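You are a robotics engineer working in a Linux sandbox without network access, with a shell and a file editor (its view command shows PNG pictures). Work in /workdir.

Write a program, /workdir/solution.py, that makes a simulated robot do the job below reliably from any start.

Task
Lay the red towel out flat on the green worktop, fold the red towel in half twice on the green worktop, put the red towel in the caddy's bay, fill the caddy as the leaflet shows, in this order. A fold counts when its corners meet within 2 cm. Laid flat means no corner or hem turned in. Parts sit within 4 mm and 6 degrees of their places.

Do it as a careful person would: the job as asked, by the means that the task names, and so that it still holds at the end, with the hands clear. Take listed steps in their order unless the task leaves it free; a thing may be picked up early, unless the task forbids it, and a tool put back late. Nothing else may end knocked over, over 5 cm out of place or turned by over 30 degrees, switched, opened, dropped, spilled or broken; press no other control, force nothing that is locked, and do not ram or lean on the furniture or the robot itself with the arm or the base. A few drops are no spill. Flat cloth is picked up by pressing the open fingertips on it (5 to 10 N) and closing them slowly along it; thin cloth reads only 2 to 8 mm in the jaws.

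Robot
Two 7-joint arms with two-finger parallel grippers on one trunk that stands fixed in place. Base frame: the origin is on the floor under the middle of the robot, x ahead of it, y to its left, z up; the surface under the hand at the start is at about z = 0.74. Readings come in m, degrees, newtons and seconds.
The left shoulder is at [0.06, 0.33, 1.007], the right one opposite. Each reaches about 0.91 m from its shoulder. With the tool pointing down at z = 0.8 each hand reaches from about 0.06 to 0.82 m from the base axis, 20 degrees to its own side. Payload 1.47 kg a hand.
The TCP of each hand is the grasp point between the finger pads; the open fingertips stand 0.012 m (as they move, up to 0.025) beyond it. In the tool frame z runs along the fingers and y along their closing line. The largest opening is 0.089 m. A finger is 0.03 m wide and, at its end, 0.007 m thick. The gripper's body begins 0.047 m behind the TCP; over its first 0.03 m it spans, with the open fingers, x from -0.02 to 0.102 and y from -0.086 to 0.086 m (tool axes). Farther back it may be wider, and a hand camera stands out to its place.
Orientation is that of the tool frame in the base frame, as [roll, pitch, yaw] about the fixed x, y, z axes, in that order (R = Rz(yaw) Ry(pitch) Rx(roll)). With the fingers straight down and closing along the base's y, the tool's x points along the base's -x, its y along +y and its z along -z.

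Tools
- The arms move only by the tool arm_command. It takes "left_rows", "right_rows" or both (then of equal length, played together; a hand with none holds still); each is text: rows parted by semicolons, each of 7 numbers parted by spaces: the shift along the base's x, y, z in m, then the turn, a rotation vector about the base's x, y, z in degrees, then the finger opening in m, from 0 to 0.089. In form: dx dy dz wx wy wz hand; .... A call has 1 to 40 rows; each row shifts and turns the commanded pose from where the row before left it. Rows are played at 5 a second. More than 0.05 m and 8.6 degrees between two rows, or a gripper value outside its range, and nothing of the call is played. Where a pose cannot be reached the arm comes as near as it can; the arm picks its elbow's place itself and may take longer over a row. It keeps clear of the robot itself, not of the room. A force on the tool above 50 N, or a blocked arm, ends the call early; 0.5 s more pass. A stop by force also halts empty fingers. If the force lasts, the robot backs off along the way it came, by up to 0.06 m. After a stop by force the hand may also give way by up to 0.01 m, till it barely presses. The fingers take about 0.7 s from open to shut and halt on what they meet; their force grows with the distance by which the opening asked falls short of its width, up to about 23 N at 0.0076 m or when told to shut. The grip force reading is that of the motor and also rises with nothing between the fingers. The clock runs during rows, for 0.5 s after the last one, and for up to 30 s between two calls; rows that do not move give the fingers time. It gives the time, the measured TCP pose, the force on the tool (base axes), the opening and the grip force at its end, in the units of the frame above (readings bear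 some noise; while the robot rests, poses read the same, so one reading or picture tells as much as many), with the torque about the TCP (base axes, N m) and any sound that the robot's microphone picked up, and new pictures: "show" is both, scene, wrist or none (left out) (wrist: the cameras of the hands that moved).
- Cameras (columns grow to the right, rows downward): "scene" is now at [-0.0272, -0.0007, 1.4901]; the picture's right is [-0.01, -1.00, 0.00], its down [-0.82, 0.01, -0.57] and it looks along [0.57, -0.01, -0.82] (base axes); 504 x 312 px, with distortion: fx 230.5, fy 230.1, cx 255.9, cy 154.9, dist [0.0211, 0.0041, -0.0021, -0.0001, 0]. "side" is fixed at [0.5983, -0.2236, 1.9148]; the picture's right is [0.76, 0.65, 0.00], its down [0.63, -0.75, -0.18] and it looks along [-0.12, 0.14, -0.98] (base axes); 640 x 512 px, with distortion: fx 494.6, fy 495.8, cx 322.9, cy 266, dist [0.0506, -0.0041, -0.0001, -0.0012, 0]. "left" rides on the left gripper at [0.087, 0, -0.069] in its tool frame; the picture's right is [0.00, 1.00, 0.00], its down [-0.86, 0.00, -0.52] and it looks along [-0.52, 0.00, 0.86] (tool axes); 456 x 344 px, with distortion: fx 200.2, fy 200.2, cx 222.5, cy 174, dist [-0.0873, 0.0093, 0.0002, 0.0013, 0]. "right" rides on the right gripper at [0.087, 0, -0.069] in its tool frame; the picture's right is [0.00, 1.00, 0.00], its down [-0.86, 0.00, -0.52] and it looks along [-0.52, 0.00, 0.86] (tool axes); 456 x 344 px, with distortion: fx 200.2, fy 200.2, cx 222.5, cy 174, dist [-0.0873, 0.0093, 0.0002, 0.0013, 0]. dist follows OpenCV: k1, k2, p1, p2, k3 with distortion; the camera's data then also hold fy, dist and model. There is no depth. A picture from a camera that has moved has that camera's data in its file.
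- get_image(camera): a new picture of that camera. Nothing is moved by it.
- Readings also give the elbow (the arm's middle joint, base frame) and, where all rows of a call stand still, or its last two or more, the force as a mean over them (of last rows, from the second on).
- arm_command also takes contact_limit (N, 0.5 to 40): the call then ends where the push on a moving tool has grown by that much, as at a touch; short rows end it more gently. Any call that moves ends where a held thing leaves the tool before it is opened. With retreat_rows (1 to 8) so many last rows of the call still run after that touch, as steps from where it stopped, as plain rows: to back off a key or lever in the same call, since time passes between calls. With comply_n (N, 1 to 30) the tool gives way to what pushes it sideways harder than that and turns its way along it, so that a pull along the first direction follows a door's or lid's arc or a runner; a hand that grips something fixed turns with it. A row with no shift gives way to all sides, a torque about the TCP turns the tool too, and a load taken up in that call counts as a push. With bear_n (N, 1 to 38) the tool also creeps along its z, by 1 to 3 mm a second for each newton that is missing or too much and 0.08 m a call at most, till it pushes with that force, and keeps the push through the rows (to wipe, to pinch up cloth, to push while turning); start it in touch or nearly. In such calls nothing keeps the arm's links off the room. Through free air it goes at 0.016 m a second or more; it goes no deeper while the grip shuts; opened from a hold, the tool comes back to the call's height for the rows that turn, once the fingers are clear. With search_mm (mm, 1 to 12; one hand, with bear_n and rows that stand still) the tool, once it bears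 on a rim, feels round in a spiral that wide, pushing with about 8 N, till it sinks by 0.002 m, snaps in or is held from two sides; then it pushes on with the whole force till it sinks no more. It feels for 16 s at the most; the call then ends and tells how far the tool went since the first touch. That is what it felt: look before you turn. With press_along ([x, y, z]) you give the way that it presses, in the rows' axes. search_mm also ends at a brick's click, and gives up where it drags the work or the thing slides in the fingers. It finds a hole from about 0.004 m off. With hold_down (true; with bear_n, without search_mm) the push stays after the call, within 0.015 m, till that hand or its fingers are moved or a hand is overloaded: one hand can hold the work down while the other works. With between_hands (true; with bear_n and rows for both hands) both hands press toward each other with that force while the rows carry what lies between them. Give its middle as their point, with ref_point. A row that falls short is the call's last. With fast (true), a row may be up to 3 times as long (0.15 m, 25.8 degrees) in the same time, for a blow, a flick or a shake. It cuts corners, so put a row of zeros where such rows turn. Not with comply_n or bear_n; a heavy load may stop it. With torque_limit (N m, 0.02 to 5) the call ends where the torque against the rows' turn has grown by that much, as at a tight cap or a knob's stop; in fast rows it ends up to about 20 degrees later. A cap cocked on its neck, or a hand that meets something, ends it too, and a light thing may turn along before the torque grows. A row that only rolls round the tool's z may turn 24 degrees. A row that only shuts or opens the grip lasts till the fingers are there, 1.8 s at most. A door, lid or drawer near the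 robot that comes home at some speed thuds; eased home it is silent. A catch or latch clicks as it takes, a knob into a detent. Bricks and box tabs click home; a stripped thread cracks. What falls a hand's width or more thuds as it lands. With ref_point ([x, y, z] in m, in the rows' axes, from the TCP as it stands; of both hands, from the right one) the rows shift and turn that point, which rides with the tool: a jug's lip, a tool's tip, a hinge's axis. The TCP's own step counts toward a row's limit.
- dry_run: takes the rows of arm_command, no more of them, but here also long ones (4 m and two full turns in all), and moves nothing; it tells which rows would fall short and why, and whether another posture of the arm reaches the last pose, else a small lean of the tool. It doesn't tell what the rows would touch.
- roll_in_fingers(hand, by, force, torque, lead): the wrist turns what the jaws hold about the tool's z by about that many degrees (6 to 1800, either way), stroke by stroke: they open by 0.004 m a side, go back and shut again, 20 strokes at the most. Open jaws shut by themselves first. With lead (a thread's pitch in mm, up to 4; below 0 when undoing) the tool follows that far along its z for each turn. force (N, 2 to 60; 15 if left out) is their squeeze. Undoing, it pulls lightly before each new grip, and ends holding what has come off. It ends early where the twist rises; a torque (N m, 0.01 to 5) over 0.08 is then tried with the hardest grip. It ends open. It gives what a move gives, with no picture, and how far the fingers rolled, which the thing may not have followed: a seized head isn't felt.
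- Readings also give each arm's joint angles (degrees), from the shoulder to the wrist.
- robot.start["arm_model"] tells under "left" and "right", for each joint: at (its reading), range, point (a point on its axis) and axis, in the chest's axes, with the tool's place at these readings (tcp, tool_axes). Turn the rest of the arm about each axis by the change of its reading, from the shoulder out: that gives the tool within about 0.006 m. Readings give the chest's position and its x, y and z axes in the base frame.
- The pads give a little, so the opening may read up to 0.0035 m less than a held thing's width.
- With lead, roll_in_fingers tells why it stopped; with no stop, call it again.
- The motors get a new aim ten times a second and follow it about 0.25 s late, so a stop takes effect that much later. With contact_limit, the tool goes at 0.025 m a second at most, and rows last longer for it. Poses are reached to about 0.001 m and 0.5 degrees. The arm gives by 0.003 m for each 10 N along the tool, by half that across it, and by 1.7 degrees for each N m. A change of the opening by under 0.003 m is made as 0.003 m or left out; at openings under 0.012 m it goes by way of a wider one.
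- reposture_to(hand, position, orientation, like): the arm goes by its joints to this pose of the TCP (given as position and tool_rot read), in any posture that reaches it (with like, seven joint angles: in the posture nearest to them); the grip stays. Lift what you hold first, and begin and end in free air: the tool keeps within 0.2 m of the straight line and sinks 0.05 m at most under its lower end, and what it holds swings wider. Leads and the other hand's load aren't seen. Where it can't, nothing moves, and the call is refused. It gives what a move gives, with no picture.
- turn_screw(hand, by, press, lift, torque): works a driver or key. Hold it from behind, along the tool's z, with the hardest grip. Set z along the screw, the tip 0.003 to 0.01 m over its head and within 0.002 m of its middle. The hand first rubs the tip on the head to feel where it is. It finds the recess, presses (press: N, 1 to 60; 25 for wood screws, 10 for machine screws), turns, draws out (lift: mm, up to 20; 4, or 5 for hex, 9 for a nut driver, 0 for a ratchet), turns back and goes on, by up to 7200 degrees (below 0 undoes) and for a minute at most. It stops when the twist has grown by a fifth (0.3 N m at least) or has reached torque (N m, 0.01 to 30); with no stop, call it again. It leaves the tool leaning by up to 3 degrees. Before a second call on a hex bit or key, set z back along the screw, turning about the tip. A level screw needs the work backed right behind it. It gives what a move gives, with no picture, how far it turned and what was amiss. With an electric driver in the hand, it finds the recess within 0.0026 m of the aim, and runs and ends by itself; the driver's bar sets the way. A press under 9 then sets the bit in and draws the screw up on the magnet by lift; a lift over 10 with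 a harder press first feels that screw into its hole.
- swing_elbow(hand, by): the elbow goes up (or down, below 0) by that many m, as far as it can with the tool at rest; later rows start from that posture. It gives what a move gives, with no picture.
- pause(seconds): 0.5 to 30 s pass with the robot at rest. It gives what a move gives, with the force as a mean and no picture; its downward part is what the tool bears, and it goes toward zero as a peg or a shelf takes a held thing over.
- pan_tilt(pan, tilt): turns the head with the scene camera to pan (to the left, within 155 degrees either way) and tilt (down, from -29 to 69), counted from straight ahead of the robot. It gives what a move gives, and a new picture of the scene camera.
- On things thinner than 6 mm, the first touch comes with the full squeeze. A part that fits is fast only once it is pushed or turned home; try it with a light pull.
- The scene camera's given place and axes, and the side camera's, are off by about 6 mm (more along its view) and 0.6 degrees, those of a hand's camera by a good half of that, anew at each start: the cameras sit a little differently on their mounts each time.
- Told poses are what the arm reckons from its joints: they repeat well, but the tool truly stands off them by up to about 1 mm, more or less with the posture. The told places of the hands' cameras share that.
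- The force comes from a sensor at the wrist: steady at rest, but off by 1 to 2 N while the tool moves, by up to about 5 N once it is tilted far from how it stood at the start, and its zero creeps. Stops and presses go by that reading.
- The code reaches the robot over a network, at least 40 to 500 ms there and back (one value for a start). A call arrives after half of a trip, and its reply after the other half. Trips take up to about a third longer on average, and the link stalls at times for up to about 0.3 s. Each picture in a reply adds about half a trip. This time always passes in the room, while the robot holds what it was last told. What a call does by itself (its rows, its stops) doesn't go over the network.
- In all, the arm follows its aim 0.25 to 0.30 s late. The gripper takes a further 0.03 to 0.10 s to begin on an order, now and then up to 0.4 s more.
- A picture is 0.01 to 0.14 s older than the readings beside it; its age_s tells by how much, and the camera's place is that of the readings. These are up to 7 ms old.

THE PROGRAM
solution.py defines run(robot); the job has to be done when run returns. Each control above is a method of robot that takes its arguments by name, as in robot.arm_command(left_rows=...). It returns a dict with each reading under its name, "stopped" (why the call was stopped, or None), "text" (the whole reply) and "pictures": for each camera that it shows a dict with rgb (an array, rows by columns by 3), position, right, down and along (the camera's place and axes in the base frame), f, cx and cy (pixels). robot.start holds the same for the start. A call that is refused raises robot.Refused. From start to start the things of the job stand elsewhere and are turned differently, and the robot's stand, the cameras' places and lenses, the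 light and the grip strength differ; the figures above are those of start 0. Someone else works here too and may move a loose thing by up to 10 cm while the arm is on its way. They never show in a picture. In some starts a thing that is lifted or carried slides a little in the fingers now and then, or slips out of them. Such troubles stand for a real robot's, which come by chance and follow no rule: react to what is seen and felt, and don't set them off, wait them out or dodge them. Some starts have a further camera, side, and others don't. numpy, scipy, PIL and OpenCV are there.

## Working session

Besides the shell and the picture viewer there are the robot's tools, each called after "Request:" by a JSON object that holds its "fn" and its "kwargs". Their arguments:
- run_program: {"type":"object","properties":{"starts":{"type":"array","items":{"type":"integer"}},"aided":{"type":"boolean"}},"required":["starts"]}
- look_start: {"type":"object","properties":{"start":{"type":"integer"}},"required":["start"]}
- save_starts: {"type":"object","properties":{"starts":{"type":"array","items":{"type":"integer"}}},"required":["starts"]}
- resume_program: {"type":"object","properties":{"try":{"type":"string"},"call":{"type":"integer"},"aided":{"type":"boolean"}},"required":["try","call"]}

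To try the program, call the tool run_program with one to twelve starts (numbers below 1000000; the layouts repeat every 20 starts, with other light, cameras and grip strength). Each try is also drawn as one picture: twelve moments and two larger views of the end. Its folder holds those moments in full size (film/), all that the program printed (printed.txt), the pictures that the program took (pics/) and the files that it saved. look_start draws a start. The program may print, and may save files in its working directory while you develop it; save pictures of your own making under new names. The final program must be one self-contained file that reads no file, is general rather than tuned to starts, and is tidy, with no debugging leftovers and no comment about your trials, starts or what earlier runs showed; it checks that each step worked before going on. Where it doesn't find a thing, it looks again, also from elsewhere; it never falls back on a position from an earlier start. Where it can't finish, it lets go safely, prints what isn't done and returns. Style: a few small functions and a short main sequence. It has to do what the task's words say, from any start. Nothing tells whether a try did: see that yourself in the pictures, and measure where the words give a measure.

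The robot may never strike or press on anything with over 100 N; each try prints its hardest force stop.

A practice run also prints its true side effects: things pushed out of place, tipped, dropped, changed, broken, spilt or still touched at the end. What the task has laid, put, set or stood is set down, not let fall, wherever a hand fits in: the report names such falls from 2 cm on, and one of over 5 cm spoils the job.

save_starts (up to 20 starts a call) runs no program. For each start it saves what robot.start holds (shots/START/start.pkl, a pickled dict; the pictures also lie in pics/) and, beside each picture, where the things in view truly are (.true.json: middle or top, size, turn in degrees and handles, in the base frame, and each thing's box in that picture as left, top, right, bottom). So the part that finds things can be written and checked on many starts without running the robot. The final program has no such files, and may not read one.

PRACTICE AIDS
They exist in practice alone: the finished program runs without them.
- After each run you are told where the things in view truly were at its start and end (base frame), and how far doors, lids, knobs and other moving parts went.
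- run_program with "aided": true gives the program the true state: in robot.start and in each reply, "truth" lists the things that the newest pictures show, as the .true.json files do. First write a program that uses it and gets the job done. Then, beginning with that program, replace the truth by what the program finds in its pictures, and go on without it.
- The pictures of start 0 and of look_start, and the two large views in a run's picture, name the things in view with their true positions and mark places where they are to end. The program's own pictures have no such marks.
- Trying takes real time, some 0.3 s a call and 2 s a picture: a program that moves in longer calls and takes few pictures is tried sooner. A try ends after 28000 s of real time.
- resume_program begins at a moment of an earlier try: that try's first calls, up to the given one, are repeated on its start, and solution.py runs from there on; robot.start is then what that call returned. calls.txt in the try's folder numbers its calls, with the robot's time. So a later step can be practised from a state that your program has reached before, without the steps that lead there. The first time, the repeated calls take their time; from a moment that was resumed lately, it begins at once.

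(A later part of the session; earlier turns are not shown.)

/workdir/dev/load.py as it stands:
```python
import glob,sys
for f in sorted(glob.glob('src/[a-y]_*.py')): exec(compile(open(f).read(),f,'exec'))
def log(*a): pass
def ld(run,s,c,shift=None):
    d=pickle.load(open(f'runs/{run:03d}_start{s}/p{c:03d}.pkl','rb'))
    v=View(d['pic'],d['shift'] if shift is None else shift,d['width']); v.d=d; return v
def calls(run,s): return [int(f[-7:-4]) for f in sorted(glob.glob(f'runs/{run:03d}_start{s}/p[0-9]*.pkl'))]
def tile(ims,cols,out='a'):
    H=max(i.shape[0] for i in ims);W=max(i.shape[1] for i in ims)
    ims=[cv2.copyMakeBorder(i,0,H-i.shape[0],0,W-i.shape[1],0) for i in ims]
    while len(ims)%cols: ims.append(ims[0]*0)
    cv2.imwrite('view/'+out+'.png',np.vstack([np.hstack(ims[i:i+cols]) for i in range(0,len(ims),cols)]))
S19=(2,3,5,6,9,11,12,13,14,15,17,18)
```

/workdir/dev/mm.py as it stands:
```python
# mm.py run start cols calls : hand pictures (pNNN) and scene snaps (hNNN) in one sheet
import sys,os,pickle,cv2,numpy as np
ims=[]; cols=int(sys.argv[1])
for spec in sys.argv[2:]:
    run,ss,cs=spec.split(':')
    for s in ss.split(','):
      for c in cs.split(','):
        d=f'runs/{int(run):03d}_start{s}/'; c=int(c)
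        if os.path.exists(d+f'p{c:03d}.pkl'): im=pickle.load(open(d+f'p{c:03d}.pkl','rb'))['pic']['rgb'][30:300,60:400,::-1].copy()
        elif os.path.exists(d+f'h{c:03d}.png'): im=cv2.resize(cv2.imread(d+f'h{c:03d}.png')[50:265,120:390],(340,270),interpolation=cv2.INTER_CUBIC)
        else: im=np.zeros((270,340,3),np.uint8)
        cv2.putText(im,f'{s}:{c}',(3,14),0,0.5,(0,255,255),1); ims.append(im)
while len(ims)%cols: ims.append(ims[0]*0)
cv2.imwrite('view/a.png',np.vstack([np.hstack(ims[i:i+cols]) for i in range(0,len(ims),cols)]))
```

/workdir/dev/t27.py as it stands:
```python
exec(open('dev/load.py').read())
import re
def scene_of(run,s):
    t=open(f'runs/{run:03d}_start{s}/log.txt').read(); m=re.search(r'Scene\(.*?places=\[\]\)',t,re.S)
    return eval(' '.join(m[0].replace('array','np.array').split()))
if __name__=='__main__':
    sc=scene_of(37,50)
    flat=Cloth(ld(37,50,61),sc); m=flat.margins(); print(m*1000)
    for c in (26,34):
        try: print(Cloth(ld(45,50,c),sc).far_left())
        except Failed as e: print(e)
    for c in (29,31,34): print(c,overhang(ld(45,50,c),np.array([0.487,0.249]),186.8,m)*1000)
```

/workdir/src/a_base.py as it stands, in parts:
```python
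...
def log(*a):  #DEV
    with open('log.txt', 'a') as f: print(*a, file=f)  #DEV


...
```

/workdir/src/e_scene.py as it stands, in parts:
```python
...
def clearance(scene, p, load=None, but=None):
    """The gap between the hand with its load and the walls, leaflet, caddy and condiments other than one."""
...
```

View /workdir/view/a.png

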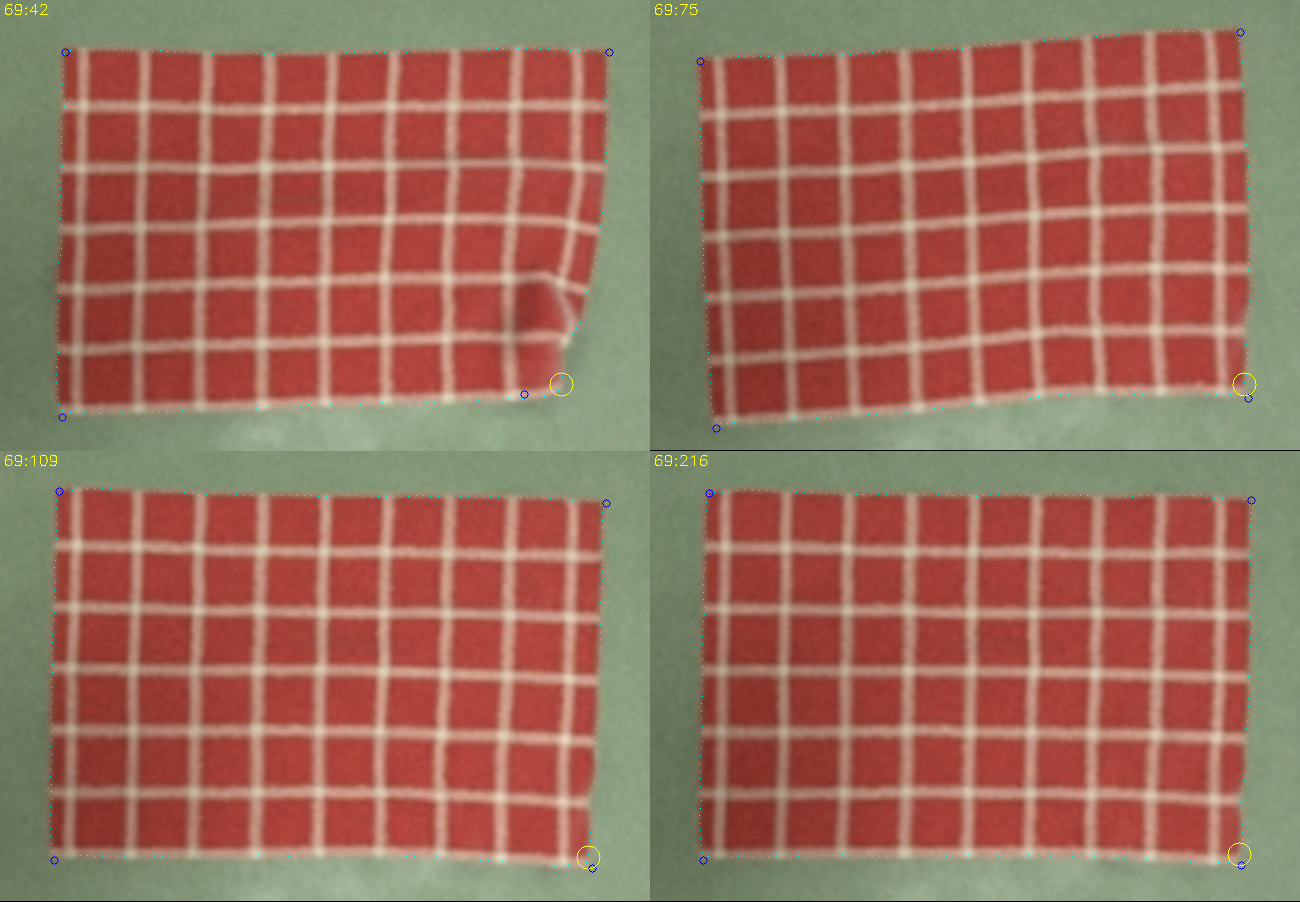

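```bash
cd /workdir; cat > dev/t32.py <<'P'
# t32.py run : logged poses that come near walls/leaflet
import sys; exec(open('dev/t27.py').read().split("if __name__")[0])
run=int(sys.argv[1])
for d in sorted(glob.glob(f'runs/{run:03d}_start*')):
    s=int(d.split('start')[1]); sc=scene_of(run,s); sc=sc._replace(caddy=np.array([5,5,0.])); out=[]
    for l in open(d+'/log.txt'):
        for h,a,b,w,j in re.findall(r'([LR]) \[(.*?)\] \[(.*?)\] F\[.*?\] w(\S+) j\[(.*?)\]',l):
            p=np.array([*map(float,a.split()),*map(float,b.split()),float(w)]); c=clearance(sc,p)
            if c<0.008: out.append(f"{l.split()[0]}{h}:{c*1000:.0f}")
    print(s,*out[:25])
P
python3 dev/t32.py 50; grep -E "^(item|hole|fill|stand|path)" runs/050_start51/log.txt | tail -12 | cut -c1-260;  grep -E "^(item s|hole|fill|stand|path)" runs/050_start67/log.txt | tail -22 | head -14| cut -c1-230
```

```text
42
44
45 #220L:-11 #221L:-27 #224L:-17 #225L:-27 #227L:-27 #238L:-16 #239L:-27 #242L:-18 #243L:-28 #245L:-29
48
51
55
56 #267L:3 #268L:6 #269L:4 #385L:-15 #386L:-15 #387L:-15
57
60
67
69 #537L:-19 #538L:-20 #539L:-21
73 #256L:-18 #257L:-17 #258L:-18 #378L:-15 #379L:-17 #380L:-17 #584R:8 #585R:8 #586R:8
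hole [ 0.349 -0.314] [-0.005  0.   ] 20.03763784257343
item salt pot [([0.503, -0.449], [[1739.0, 1969.0], [-397.0, 732.0]])]
path [[0.386, -0.502, 0.856, 170.0], [0.349, -0.314, 0.856, 170.0]]
item salt pot [([0.348, -0.314], [[907.0, 2030.0], [189.0, 684.0]])]
item salt pot [([0.344, -0.312], [[2413.0, 3517.0], [-954.0, 1742.0]]), ([0.344, -0.312], [[2406.0, 3518.0], [-948.0, 1742.0]]), ([0.557, -0.791, 84.849], [[0.0, 19.0], [0.0, 0.0]])]
item pepper pot [([0.497, -0.594], [[2177.0, 3755.0], [2689.0, 3494.0]]), ([0.497, -0.594], [[2183.0, 3759.0], [2683.0, 3498.0]]), ([0.343, -0.313], [[2438.0, 3518.0], [-1278.0, 1741.0]])]
item salt pot [([0.344, -0.31], [[2677.0, 3508.0], [-838.0, 1883.0]]), ([0.344, -0.31], [[2677.0, 3510.0], [-845.0, 1881.0]]), ([0.497, -0.595], [[2272.0, 3453.0], [-1958.0, 2281.0]])]
item pepper pot [([0.496, -0.592], [[2360.0, 3448.0], [1190.0, 2234.0]]), ([0.496, -0.592], [[2361.0, 3447.0], [1188.0, 2231.0]]), ([0.343, -0.31], [[2687.0, 3508.0], [-1395.0, 1878.0]])]
item salt pot [([0.343, -0.311], [[2806.0, 3473.0], [-744.0, 1355.0]]), ([0.343, -0.311], [[2815.0, 3474.0], [-755.0, 1356.0]]), ([0.497, -0.597], [[2327.0, 3597.0], [-2426.0, 2851.0]])]
item pepper pot [([0.496, -0.593], [[2446.0, 3587.0], [1796.0, 2783.0]]), ([0.496, -0.593], [[2446.0, 3585.0], [1794.0, 2785.0]]), ([0.496, -0.592, 290.6], [[2135.0, 2296.0], [-379.0, 5369.0]])]
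item salt pot [([0.342, -0.313], [[2300.0, 3796.0], [-966.0, 3000.0]]), ([0.342, -0.313], [[2299.0, 3792.0], [-968.0, 3001.0]]), ([0.342, -0.312], [[2298.0, 3794.0], [-969.0, 3001.0]])]
item pepper pot [([0.497, -0.594], [[1344.0, 1823.0], [1156.0, 1470.0]]), ([0.498, -0.597, 288.578], [[1171.0, 1182.0], [42.0, 2684.0]]), ([0.547, -0.631, 167.91], [[816.0, 1003.0], [-1195.0, 1195.0]])]
fill salt pot Place(foot=array([0.453, 0.086, 0.759]), axis=array([-0.497,  0.868,  0.   ])) [0.434, 0.112, 0.759] [  0.341  -0.242 269.009]
stand_up 0.006 [  0.428   0.131   0.767 119.802  13.916 -24.297   0.052] 0.0415 28 0
item salt pot [([0.452, 0.122], [[1539.0, 1981.0], [1055.0, 2240.0]]), ([0.458, 0.145, 73.933], [[887.0, 1462.0], [1516.0, 2686.0]]), ([0.455, 0.136, 253.987], [[262.0, 1313.0], [2112.0, 2884.0]])]
fill salt pot Place(foot=array([0.452, 0.122, 0.74 ]), axis=array([0., 0., 1.])) [0.446, 0.11, 0.781] [  0.341  -0.242 268.935]
hole [ 0.299 -0.341] [-0.003 -0.001] 19.36201843483328
item salt pot [([0.45, 0.108], [[1918.0, 1971.0], [560.0, 771.0]])]
item salt pot [([0.452, 0.122], [[1556.0, 1985.0], [1003.0, 2253.0]]), ([0.458, 0.145, 73.815], [[909.0, 1467.0], [1479.0, 2680.0]]), ([0.455, 0.135, 253.718], [[242.0, 1319.0], [2116.0, 2883.0]])]
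fill salt pot Place(foot=array([0.452, 0.122, 0.74 ]), axis=array([0., 0., 1.])) [0.446, 0.11, 0.781] [  0.341  -0.242 268.876]
hole [ 0.299 -0.341] [-0.003 -0.001] 19.695606850637063
item salt pot [([0.45, 0.108], [[1911.0, 1969.0], [532.0, 775.0]])]
item salt pot [([0.452, 0.122], [[1568.0, 1982.0], [1112.0, 2241.0]]), ([0.458, 0.144, 73.624], [[943.0, 1459.0], [1556.0, 2688.0]]), ([0.455, 0.135, 254.046], [[330.0, 1314.0], [2146.0, 2883.0]])]
fill salt pot Place(foot=array([0.452, 0.122, 0.74 ]), axis=array([0., 0., 1.])) [0.446, 0.11, 0.781] [  0.341  -0.242 268.958]
hole [ 0.299 -0.341] [-0.003 -0.001] 19.539643221129246
item salt pot [([0.45, 0.107], [[1908.0, 1971.0], [564.0, 778.0]])]
```

```bash
cd /workdir; for s in 42 56 73 57 44 48; do grep -B1 "left behind" runs/050_start$s/log.txt | head -1 | cut -d' ' -f1 | tr -d '#' | sed "s/^/50:$s:/"; done | tr '\n' ' ' > /tmp/sp; python3 dev/mm.py 3 $(cat /tmp/sp)
```

```text
(no output)
```

View /workdir/view/a.png

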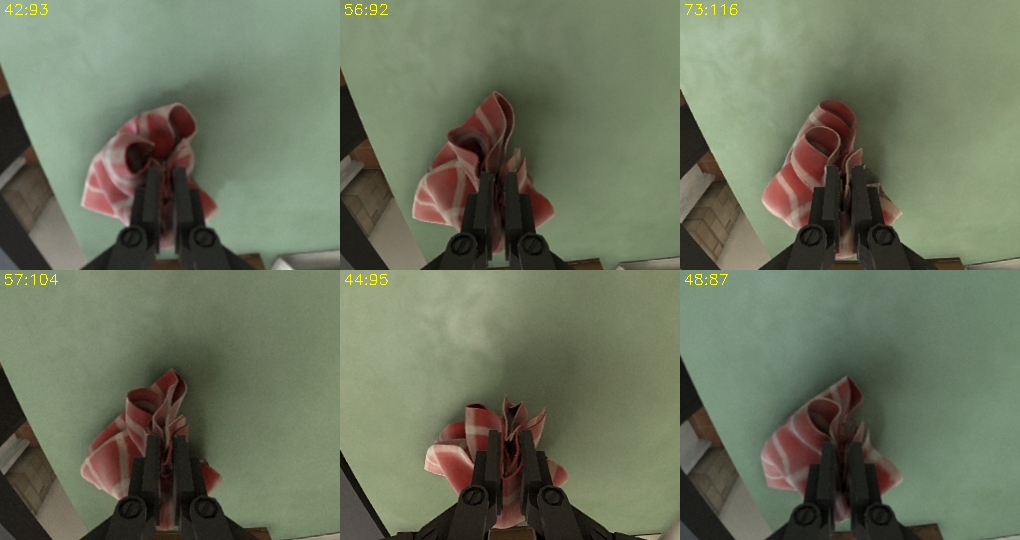

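```bash
cd /workdir; wc -l src/*.py; cat dev/mk.sh; cat dev/mkr.sh; cat dev/zs.py; cat dev/m5.py
```

```text
  193 src/a_base.py
  118 src/b_view.py
   78 src/c_room.py
  120 src/d_items.py
  124 src/e_scene.py
  156 src/f_cloth.py
  433 src/g_towel.py
  180 src/h_fill.py
   21 src/z_main.py
 1423 total
# mk.sh main.py : dev build;  mk.sh : final build
cd /workdir
if [ -n "$1" ]; then cat src/[a-y]_*.py $1 > solution.py; else cat src/[a-z]_*.py | grep -v '#DEV' > solution.py; fi
python3 -m py_compile solution.py && wc -l solution.py
# mkr.sh run main.py : build with the scenes of an earlier run, for resume_program
python3 - "$1" > /tmp/head.py <<'P'
import sys,glob,re
print('SAVED={')
for d in sorted(glob.glob(f'runs/{int(sys.argv[1]):03d}_start*')):
    t=open(d+'/log.txt').read(); m=re.search(r'Scene\(.*?places=\[\]\)',t,re.S)
    if not m: continue
    sh={h:[float(x)/1000 for x in v.split()] for h,v in re.findall(r'shift (\w+) \[(.*?)\]',t)}
    print(d.split('start')[1],':(',' '.join(m[0].replace('array','np.array').split()),',',sh,'),')
print('''}
import re
TRY,START=map(int,re.findall(r'(\\d+)_start(\\d+)',os.getcwd())[0])
def resume(robot):
    arms=Arms(robot); scene,sh=SAVED[START]; log(scene)
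    for h in sh: arms.camera_shift[h]=np.array(sh[h]); log('shift',h,np.array(sh[h])*1000)
    return arms,scene
def HANG(arms):
    r=arms.robot.get_image(camera='scene'); arms.n+=1
    cv2.imwrite(f'h{arms.n:03d}.png',r['pictures']['scene']['rgb'][...,::-1])''')
P
cat /tmp/head.py "$2" > /tmp/main.py; sh dev/mk.sh /tmp/main.py
import re
TRY,START=map(int,re.findall(r'(\d+)_start(\d+)',os.getcwd())[0])
def SNAP(arms,tag=''):
    r=arms.robot.get_image(camera='scene'); arms.n+=1
    cv2.imwrite(f'h{arms.n:03d}.png',r['pictures']['scene']['rgb'][...,::-1])
    for t in r.get('truth') or []:
        if t['name']=='red towel': arms.things['red towel']=t; log(f'#{arms.n} snap',np.round(np.array(t['own_corners'])*1000).astype(int).tolist(),tag)
ORDER=[42,45,51,44,56,48,57,55,69,60,67,73]
DEEPER=0.012*(ORDER.index(START)%2) if START in ORDER else 0
log('variant',DEEPER)
_stow=stow; _n=[0]
def stow(arms,scene,spot):
    _n[0]+=1
    if _n[0]==1 and START==45: look_at_stack(arms,scene,spot); raise Failed('forced')
    _stow(arms,scene,spot)
    if _n[0]==1 and START==56: raise Failed('forced')
```

```bash
cd /workdir; cat src/a_base.py src/z_main.py
```

```text
"""Lay a towel flat, fold it twice, stow it in the caddy's bay and fill the caddy's holes.

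A hand's pose is the array [x, y, z, heading, lean x, lean y, opening]: the heading is the
bearing from the TCP to the hand's camera, the lean is how far the fingers point off the vertical.
"""
import os, pickle, time  #DEV
from collections import namedtuple
from contextlib import suppress
from itertools import chain

import cv2
import numpy as np
from scipy import ndimage, optimize
from scipy.spatial.transform import Rotation

LEFT, RIGHT = "left", "right"
SHOULDER = {LEFT: np.array([0.06, 0.33, 1.007]), RIGHT: np.array([0.06, -0.33, 1.007])}
OPEN = 0.089
TABLE = 0.74
UP = np.array([0.0, 0.0, 1.0])
np.set_printoptions(precision=3, suppress=True, linewidth=200)  #DEV
def log(*a):  #DEV
    with open('log.txt', 'a') as f: print(*a, file=f)  #DEV


class Failed(Exception):
    """A step did not work out."""


# ---------------------------------------------------------------- geometry

def unit(degrees):
    return np.array([np.cos(np.radians(degrees)), np.sin(np.radians(degrees))])


def bearing(vector):
    return np.degrees(np.arctan2(vector[1], vector[0]))


def wrap(degrees, period=360.0):
    return (degrees + period / 2) % period - period / 2


def length(vector):
    return np.linalg.norm(vector, axis=-1)


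def turned(points, degrees):
    return np.asarray(points) @ np.array([unit(degrees), unit(degrees + 90)])


def pose(xy, z, heading, opening, lean=(0, 0)):
    return np.array([xy[0], xy[1], z, heading, lean[0], lean[1], opening], float)


def changed(old, shift=(0, 0, 0), z=None, heading=None, lean=None, opening=None):
    new = old.copy()
    new[:len(shift)] += shift
    for index, value in ((2, z), (3, heading), (slice(4, 6), lean), (6, opening)):
        if value is not None:
            new[index] = value
    return new


def attitude(p):
    return Rotation.from_rotvec([p[5], -p[4], 0], degrees=True) * Rotation.from_euler("xz", [180, p[3]], degrees=True)


def azimuth(hand, xy):
    return bearing(np.asarray(xy)[:2] - SHOULDER[hand][:2])


def wrist(hand, p):
    """Where a pose puts the wrist, counted from the shoulder."""
    outward = np.append(unit(azimuth(hand, p)), 0)
    along = attitude(p).apply(UP)
    across = outward - along * (outward @ along)
    return p[:3] - 0.247 * along - 0.076 * across / length(across) - SHOULDER[hand]


def wrist_out(hand, p):
    return wrist(hand, p)[:2] @ unit(azimuth(hand, p))


def reachable(hand, p):
    """Whether the wrist is within reach and off the shoulder's vertical."""
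    return wrist_out(hand, p) > 0.12 and 0.16 < length(wrist(hand, p)) < 0.635


def in_reach(hand, p, toward=None):
    """The pose, leant as little as makes it reachable: along a bearing, or else to or from the shoulder."""
    way = unit(azimuth(hand, p) if toward is None else toward)
    leant = (changed(p, lean=p[4:6] + extra * way) for extra in sorted(range(-60, 61), key=abs))
    return next((q for q in leant if reachable(hand, q)), p)


def turnable(hand, xy, heading):
    """The heading nearest to the wanted one that the wrist's last joint allows at this place."""
    return azimuth(hand, xy) + np.clip(wrap(heading - azimuth(hand, xy)), -165, 165)


# ---------------------------------------------------------------- arms

class Arms:
    """Moves the hands through poses and takes their pictures."""

    def __init__(self, robot):
        self.robot = robot
        self.state = robot.start
        self.opening = {LEFT: OPEN, RIGHT: OPEN}
        self.camera_shift = {LEFT: np.zeros(3), RIGHT: np.zeros(3)}
        self.n = 0; self.things = {}  #DEV
        for h in self.opening:  #DEV
            self.opening[h] = 0.0 if self.state[h + '_finger_force'] > 8 or self.state[h + '_grip_width'] < 0.009 else min(OPEN, self.state[h + '_grip_width'])  #DEV

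    def at(self, hand):
        turn = Rotation.from_euler("xyz", self.state[hand + "_tool_rot"], degrees=True)
        along = turn.apply([0, 0, 1])
        lean = unit(bearing(along)) * np.degrees(np.arccos(np.clip(-along[2], -1, 1)))
        heading = bearing((Rotation.from_rotvec([-lean[1], lean[0], 0], degrees=True) * turn).apply([1, 0, 0]))
        place = self.state[hand + "_position"]
        wound = azimuth(hand, place) + self.state[hand + "_joint angles"][6] * (1 if hand == LEFT else -1)
        return pose(place, place[2], wound + wrap(heading - wound), self.opening[hand], lean)

    def width(self, hand):
        return self.state[hand + "_grip_width"]

    def twisted(self, hand):
        """Whether the upper arm has rolled so far that the shoulder will soon be at its end."""
        return abs(self.state[hand + "_joint angles"][2]) > 75

    def call(self, control, **arguments):
        try:
            self.state = control(**arguments)
        except self.robot.Refused as refusal:
            raise Failed(f"the robot refused a move ({refusal})")

    def move(self, paths, step=0.045, rest=0, **options):
        """Go through each hand's list of poses, leg by leg together; tells whether the hands fell short."""
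        paths = {hand: np.vstack([self.at(hand), path]) for hand, path in paths.items()}
        rows = {hand: [] for hand in paths}
        for leg in range(len(next(iter(paths.values()))) - 1):
            spans = [path[leg + 1] - path[leg] for path in paths.values()]
            count = max(max(length(s[:3]) / step, (abs(s[3]) + length(s[4:6])) / 8, 1) for s in spans)
            for hand, path in paths.items():
                poses = np.linspace(path[leg], path[leg + 1], int(np.ceil(count)) + 1)
                rows[hand] += [[*(b[:3] - a[:3]), *(attitude(b) * attitude(a).inv()).as_rotvec(degrees=True), b[6]]
                               for a, b in zip(poses, poses[1:])]
        self.play({hand: r + [[0] * 6 + r[-1][6:]] * rest for hand, r in rows.items()}, **options)
        return bool(self.state["stopped"]) or any(length(self.at(hand)[:3] - path[-1, :3]) > 0.012 for hand, path in paths.items())

    def play(self, rows, **options):
        """Play rows in calls that each turn the hands by a limited angle, since the elbows swing along."""
        rows = {hand: np.array(r, float) for hand, r in rows.items()}
        while len(next(iter(rows.values()))):
            count = min(40, *(np.sum(np.cumsum(abs(r[:, 5])) < 95) for r in rows.values()))
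            for hand in rows:
                self.mind_elbow(hand)
            texts = {hand + "_rows": ";".join(" ".join(f"{v:.5f}" for v in row) for row in r[:count]) for hand, r in rows.items()}
            t0 = self.state['time_s']  #DEV
            self.call(self.robot.arm_command, **texts, **options)
            self.opening.update({hand: r[:count][-1, 6] for hand, r in rows.items()})
            self.n += 1; s = self.state  #DEV
            short = [l[:130] for l in s['text'].split('\n') if 'out of reach' in l or 'sound' in l or 'clear of' in l or 'first touch' in l]  #DEV
            log(f"#{self.n} t={s['time_s']:.1f} ({s['time_s']-t0:.1f})", *[f"{h[0].upper()} {self.at(h)[:3]} {self.at(h)[3:6].round().astype(int)} F{s[h+'_force']} w{s[h+'_grip_width']} j{np.round(s[h+'_joint angles']).astype(int)}" for h in rows], (s['stopped'] or '')[:110], *short)  #DEV
            for t in s.get('truth') or []:  #DEV
                if t['name'] == 'red towel' and getattr(self, 'trace', 0): log('   T', np.round(np.array(t['own_corners']) * 1000).astype(int).tolist())  #DEV
            if self.state["stopped"]:
                return
            rows = {hand: r[count:] for hand, r in rows.items()}

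    def mind_elbow(self, hand):
        """Raise an elbow that has swung aside, where it might meet a wall."""
        reach = wrist(hand, self.at(hand))
        elbow = self.state[hand + "_elbow"] - SHOULDER[hand]
        aside = elbow[:2] @ unit(bearing(reach) + 90)
        if abs(aside) > 0.02 + 0.35 * length(np.cross(elbow, reach)) / length(reach):
            self.call(self.robot.swing_elbow, hand=hand, by=0.3)
            self.n += 1; log(f"#{self.n} t={self.state['time_s']:.1f} swing", hand, elbow, self.state[hand + '_elbow'] - SHOULDER[hand], self.state['stopped'])  #DEV

    def unwind(self, hand, p):
        """Go by the joints to a pose, with the elbow up and the wrist in the middle of its range."""
        swing = azimuth(hand, p) * (-1 if hand == LEFT else 1)
        self.call(self.robot.reposture_to, hand=hand, position=list(p[:3]), like=[swing, -30, 0, 135, 0, 60, swing],
                  orientation=list(attitude(p).as_euler("xyz", degrees=True)))
        self.n += 1; log(f"#{self.n} t={self.state['time_s']:.1f} reposture", hand, self.state[hand + '_joint angles'], self.state['stopped'])  #DEV

    def look(self, hand):
        reply = self.robot.get_image(camera=hand)
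        self.n += 1; self.things.update({t['name']: t for t in reply.get('truth') or []})  #DEV
        pickle.dump({'pic': reply['pictures'][hand], 'truth': dict(self.things), 'at': self.at(hand), 'hand': hand, 'shift': self.camera_shift[hand], 'width': self.width(hand)}, open(f'p{self.n:03d}.pkl', 'wb'))  #DEV
        t = self.things.get('red towel'); log(f'#{self.n} look', hand, *([np.round(np.array(t['own_corners']) * 1000).astype(int).tolist(), t['lies_open']] if t else []))  #DEV
        return View(reply["pictures"][hand], self.camera_shift[hand], self.width(hand))


# ---------------------------------------------------------------- the job

def run(robot):
    arms, scene = Arms(robot), None
    to_do = ["lay the towel flat, fold it twice and put it in the bay"] + [f"put the {item.name} in its hole" for item in LEAFLET_ORDER]
    try:
        scene = get_ready(arms)
        put_towel_away(arms, scene)
        to_do.pop(0)
        for index in range(len(LEAFLET_ORDER)):
            fill_hole(arms, scene.room, index)
            to_do.pop(0)
        park(arms, RIGHT)
        print("The job is done.")
    except Failed as failure:
        print(f"Stopped, since {failure}. Not done: {'; '.join(to_do) or 'take the hand away'}.")
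        if scene:
            with suppress(Failed):
                let_everything_go(arms, scene)
```

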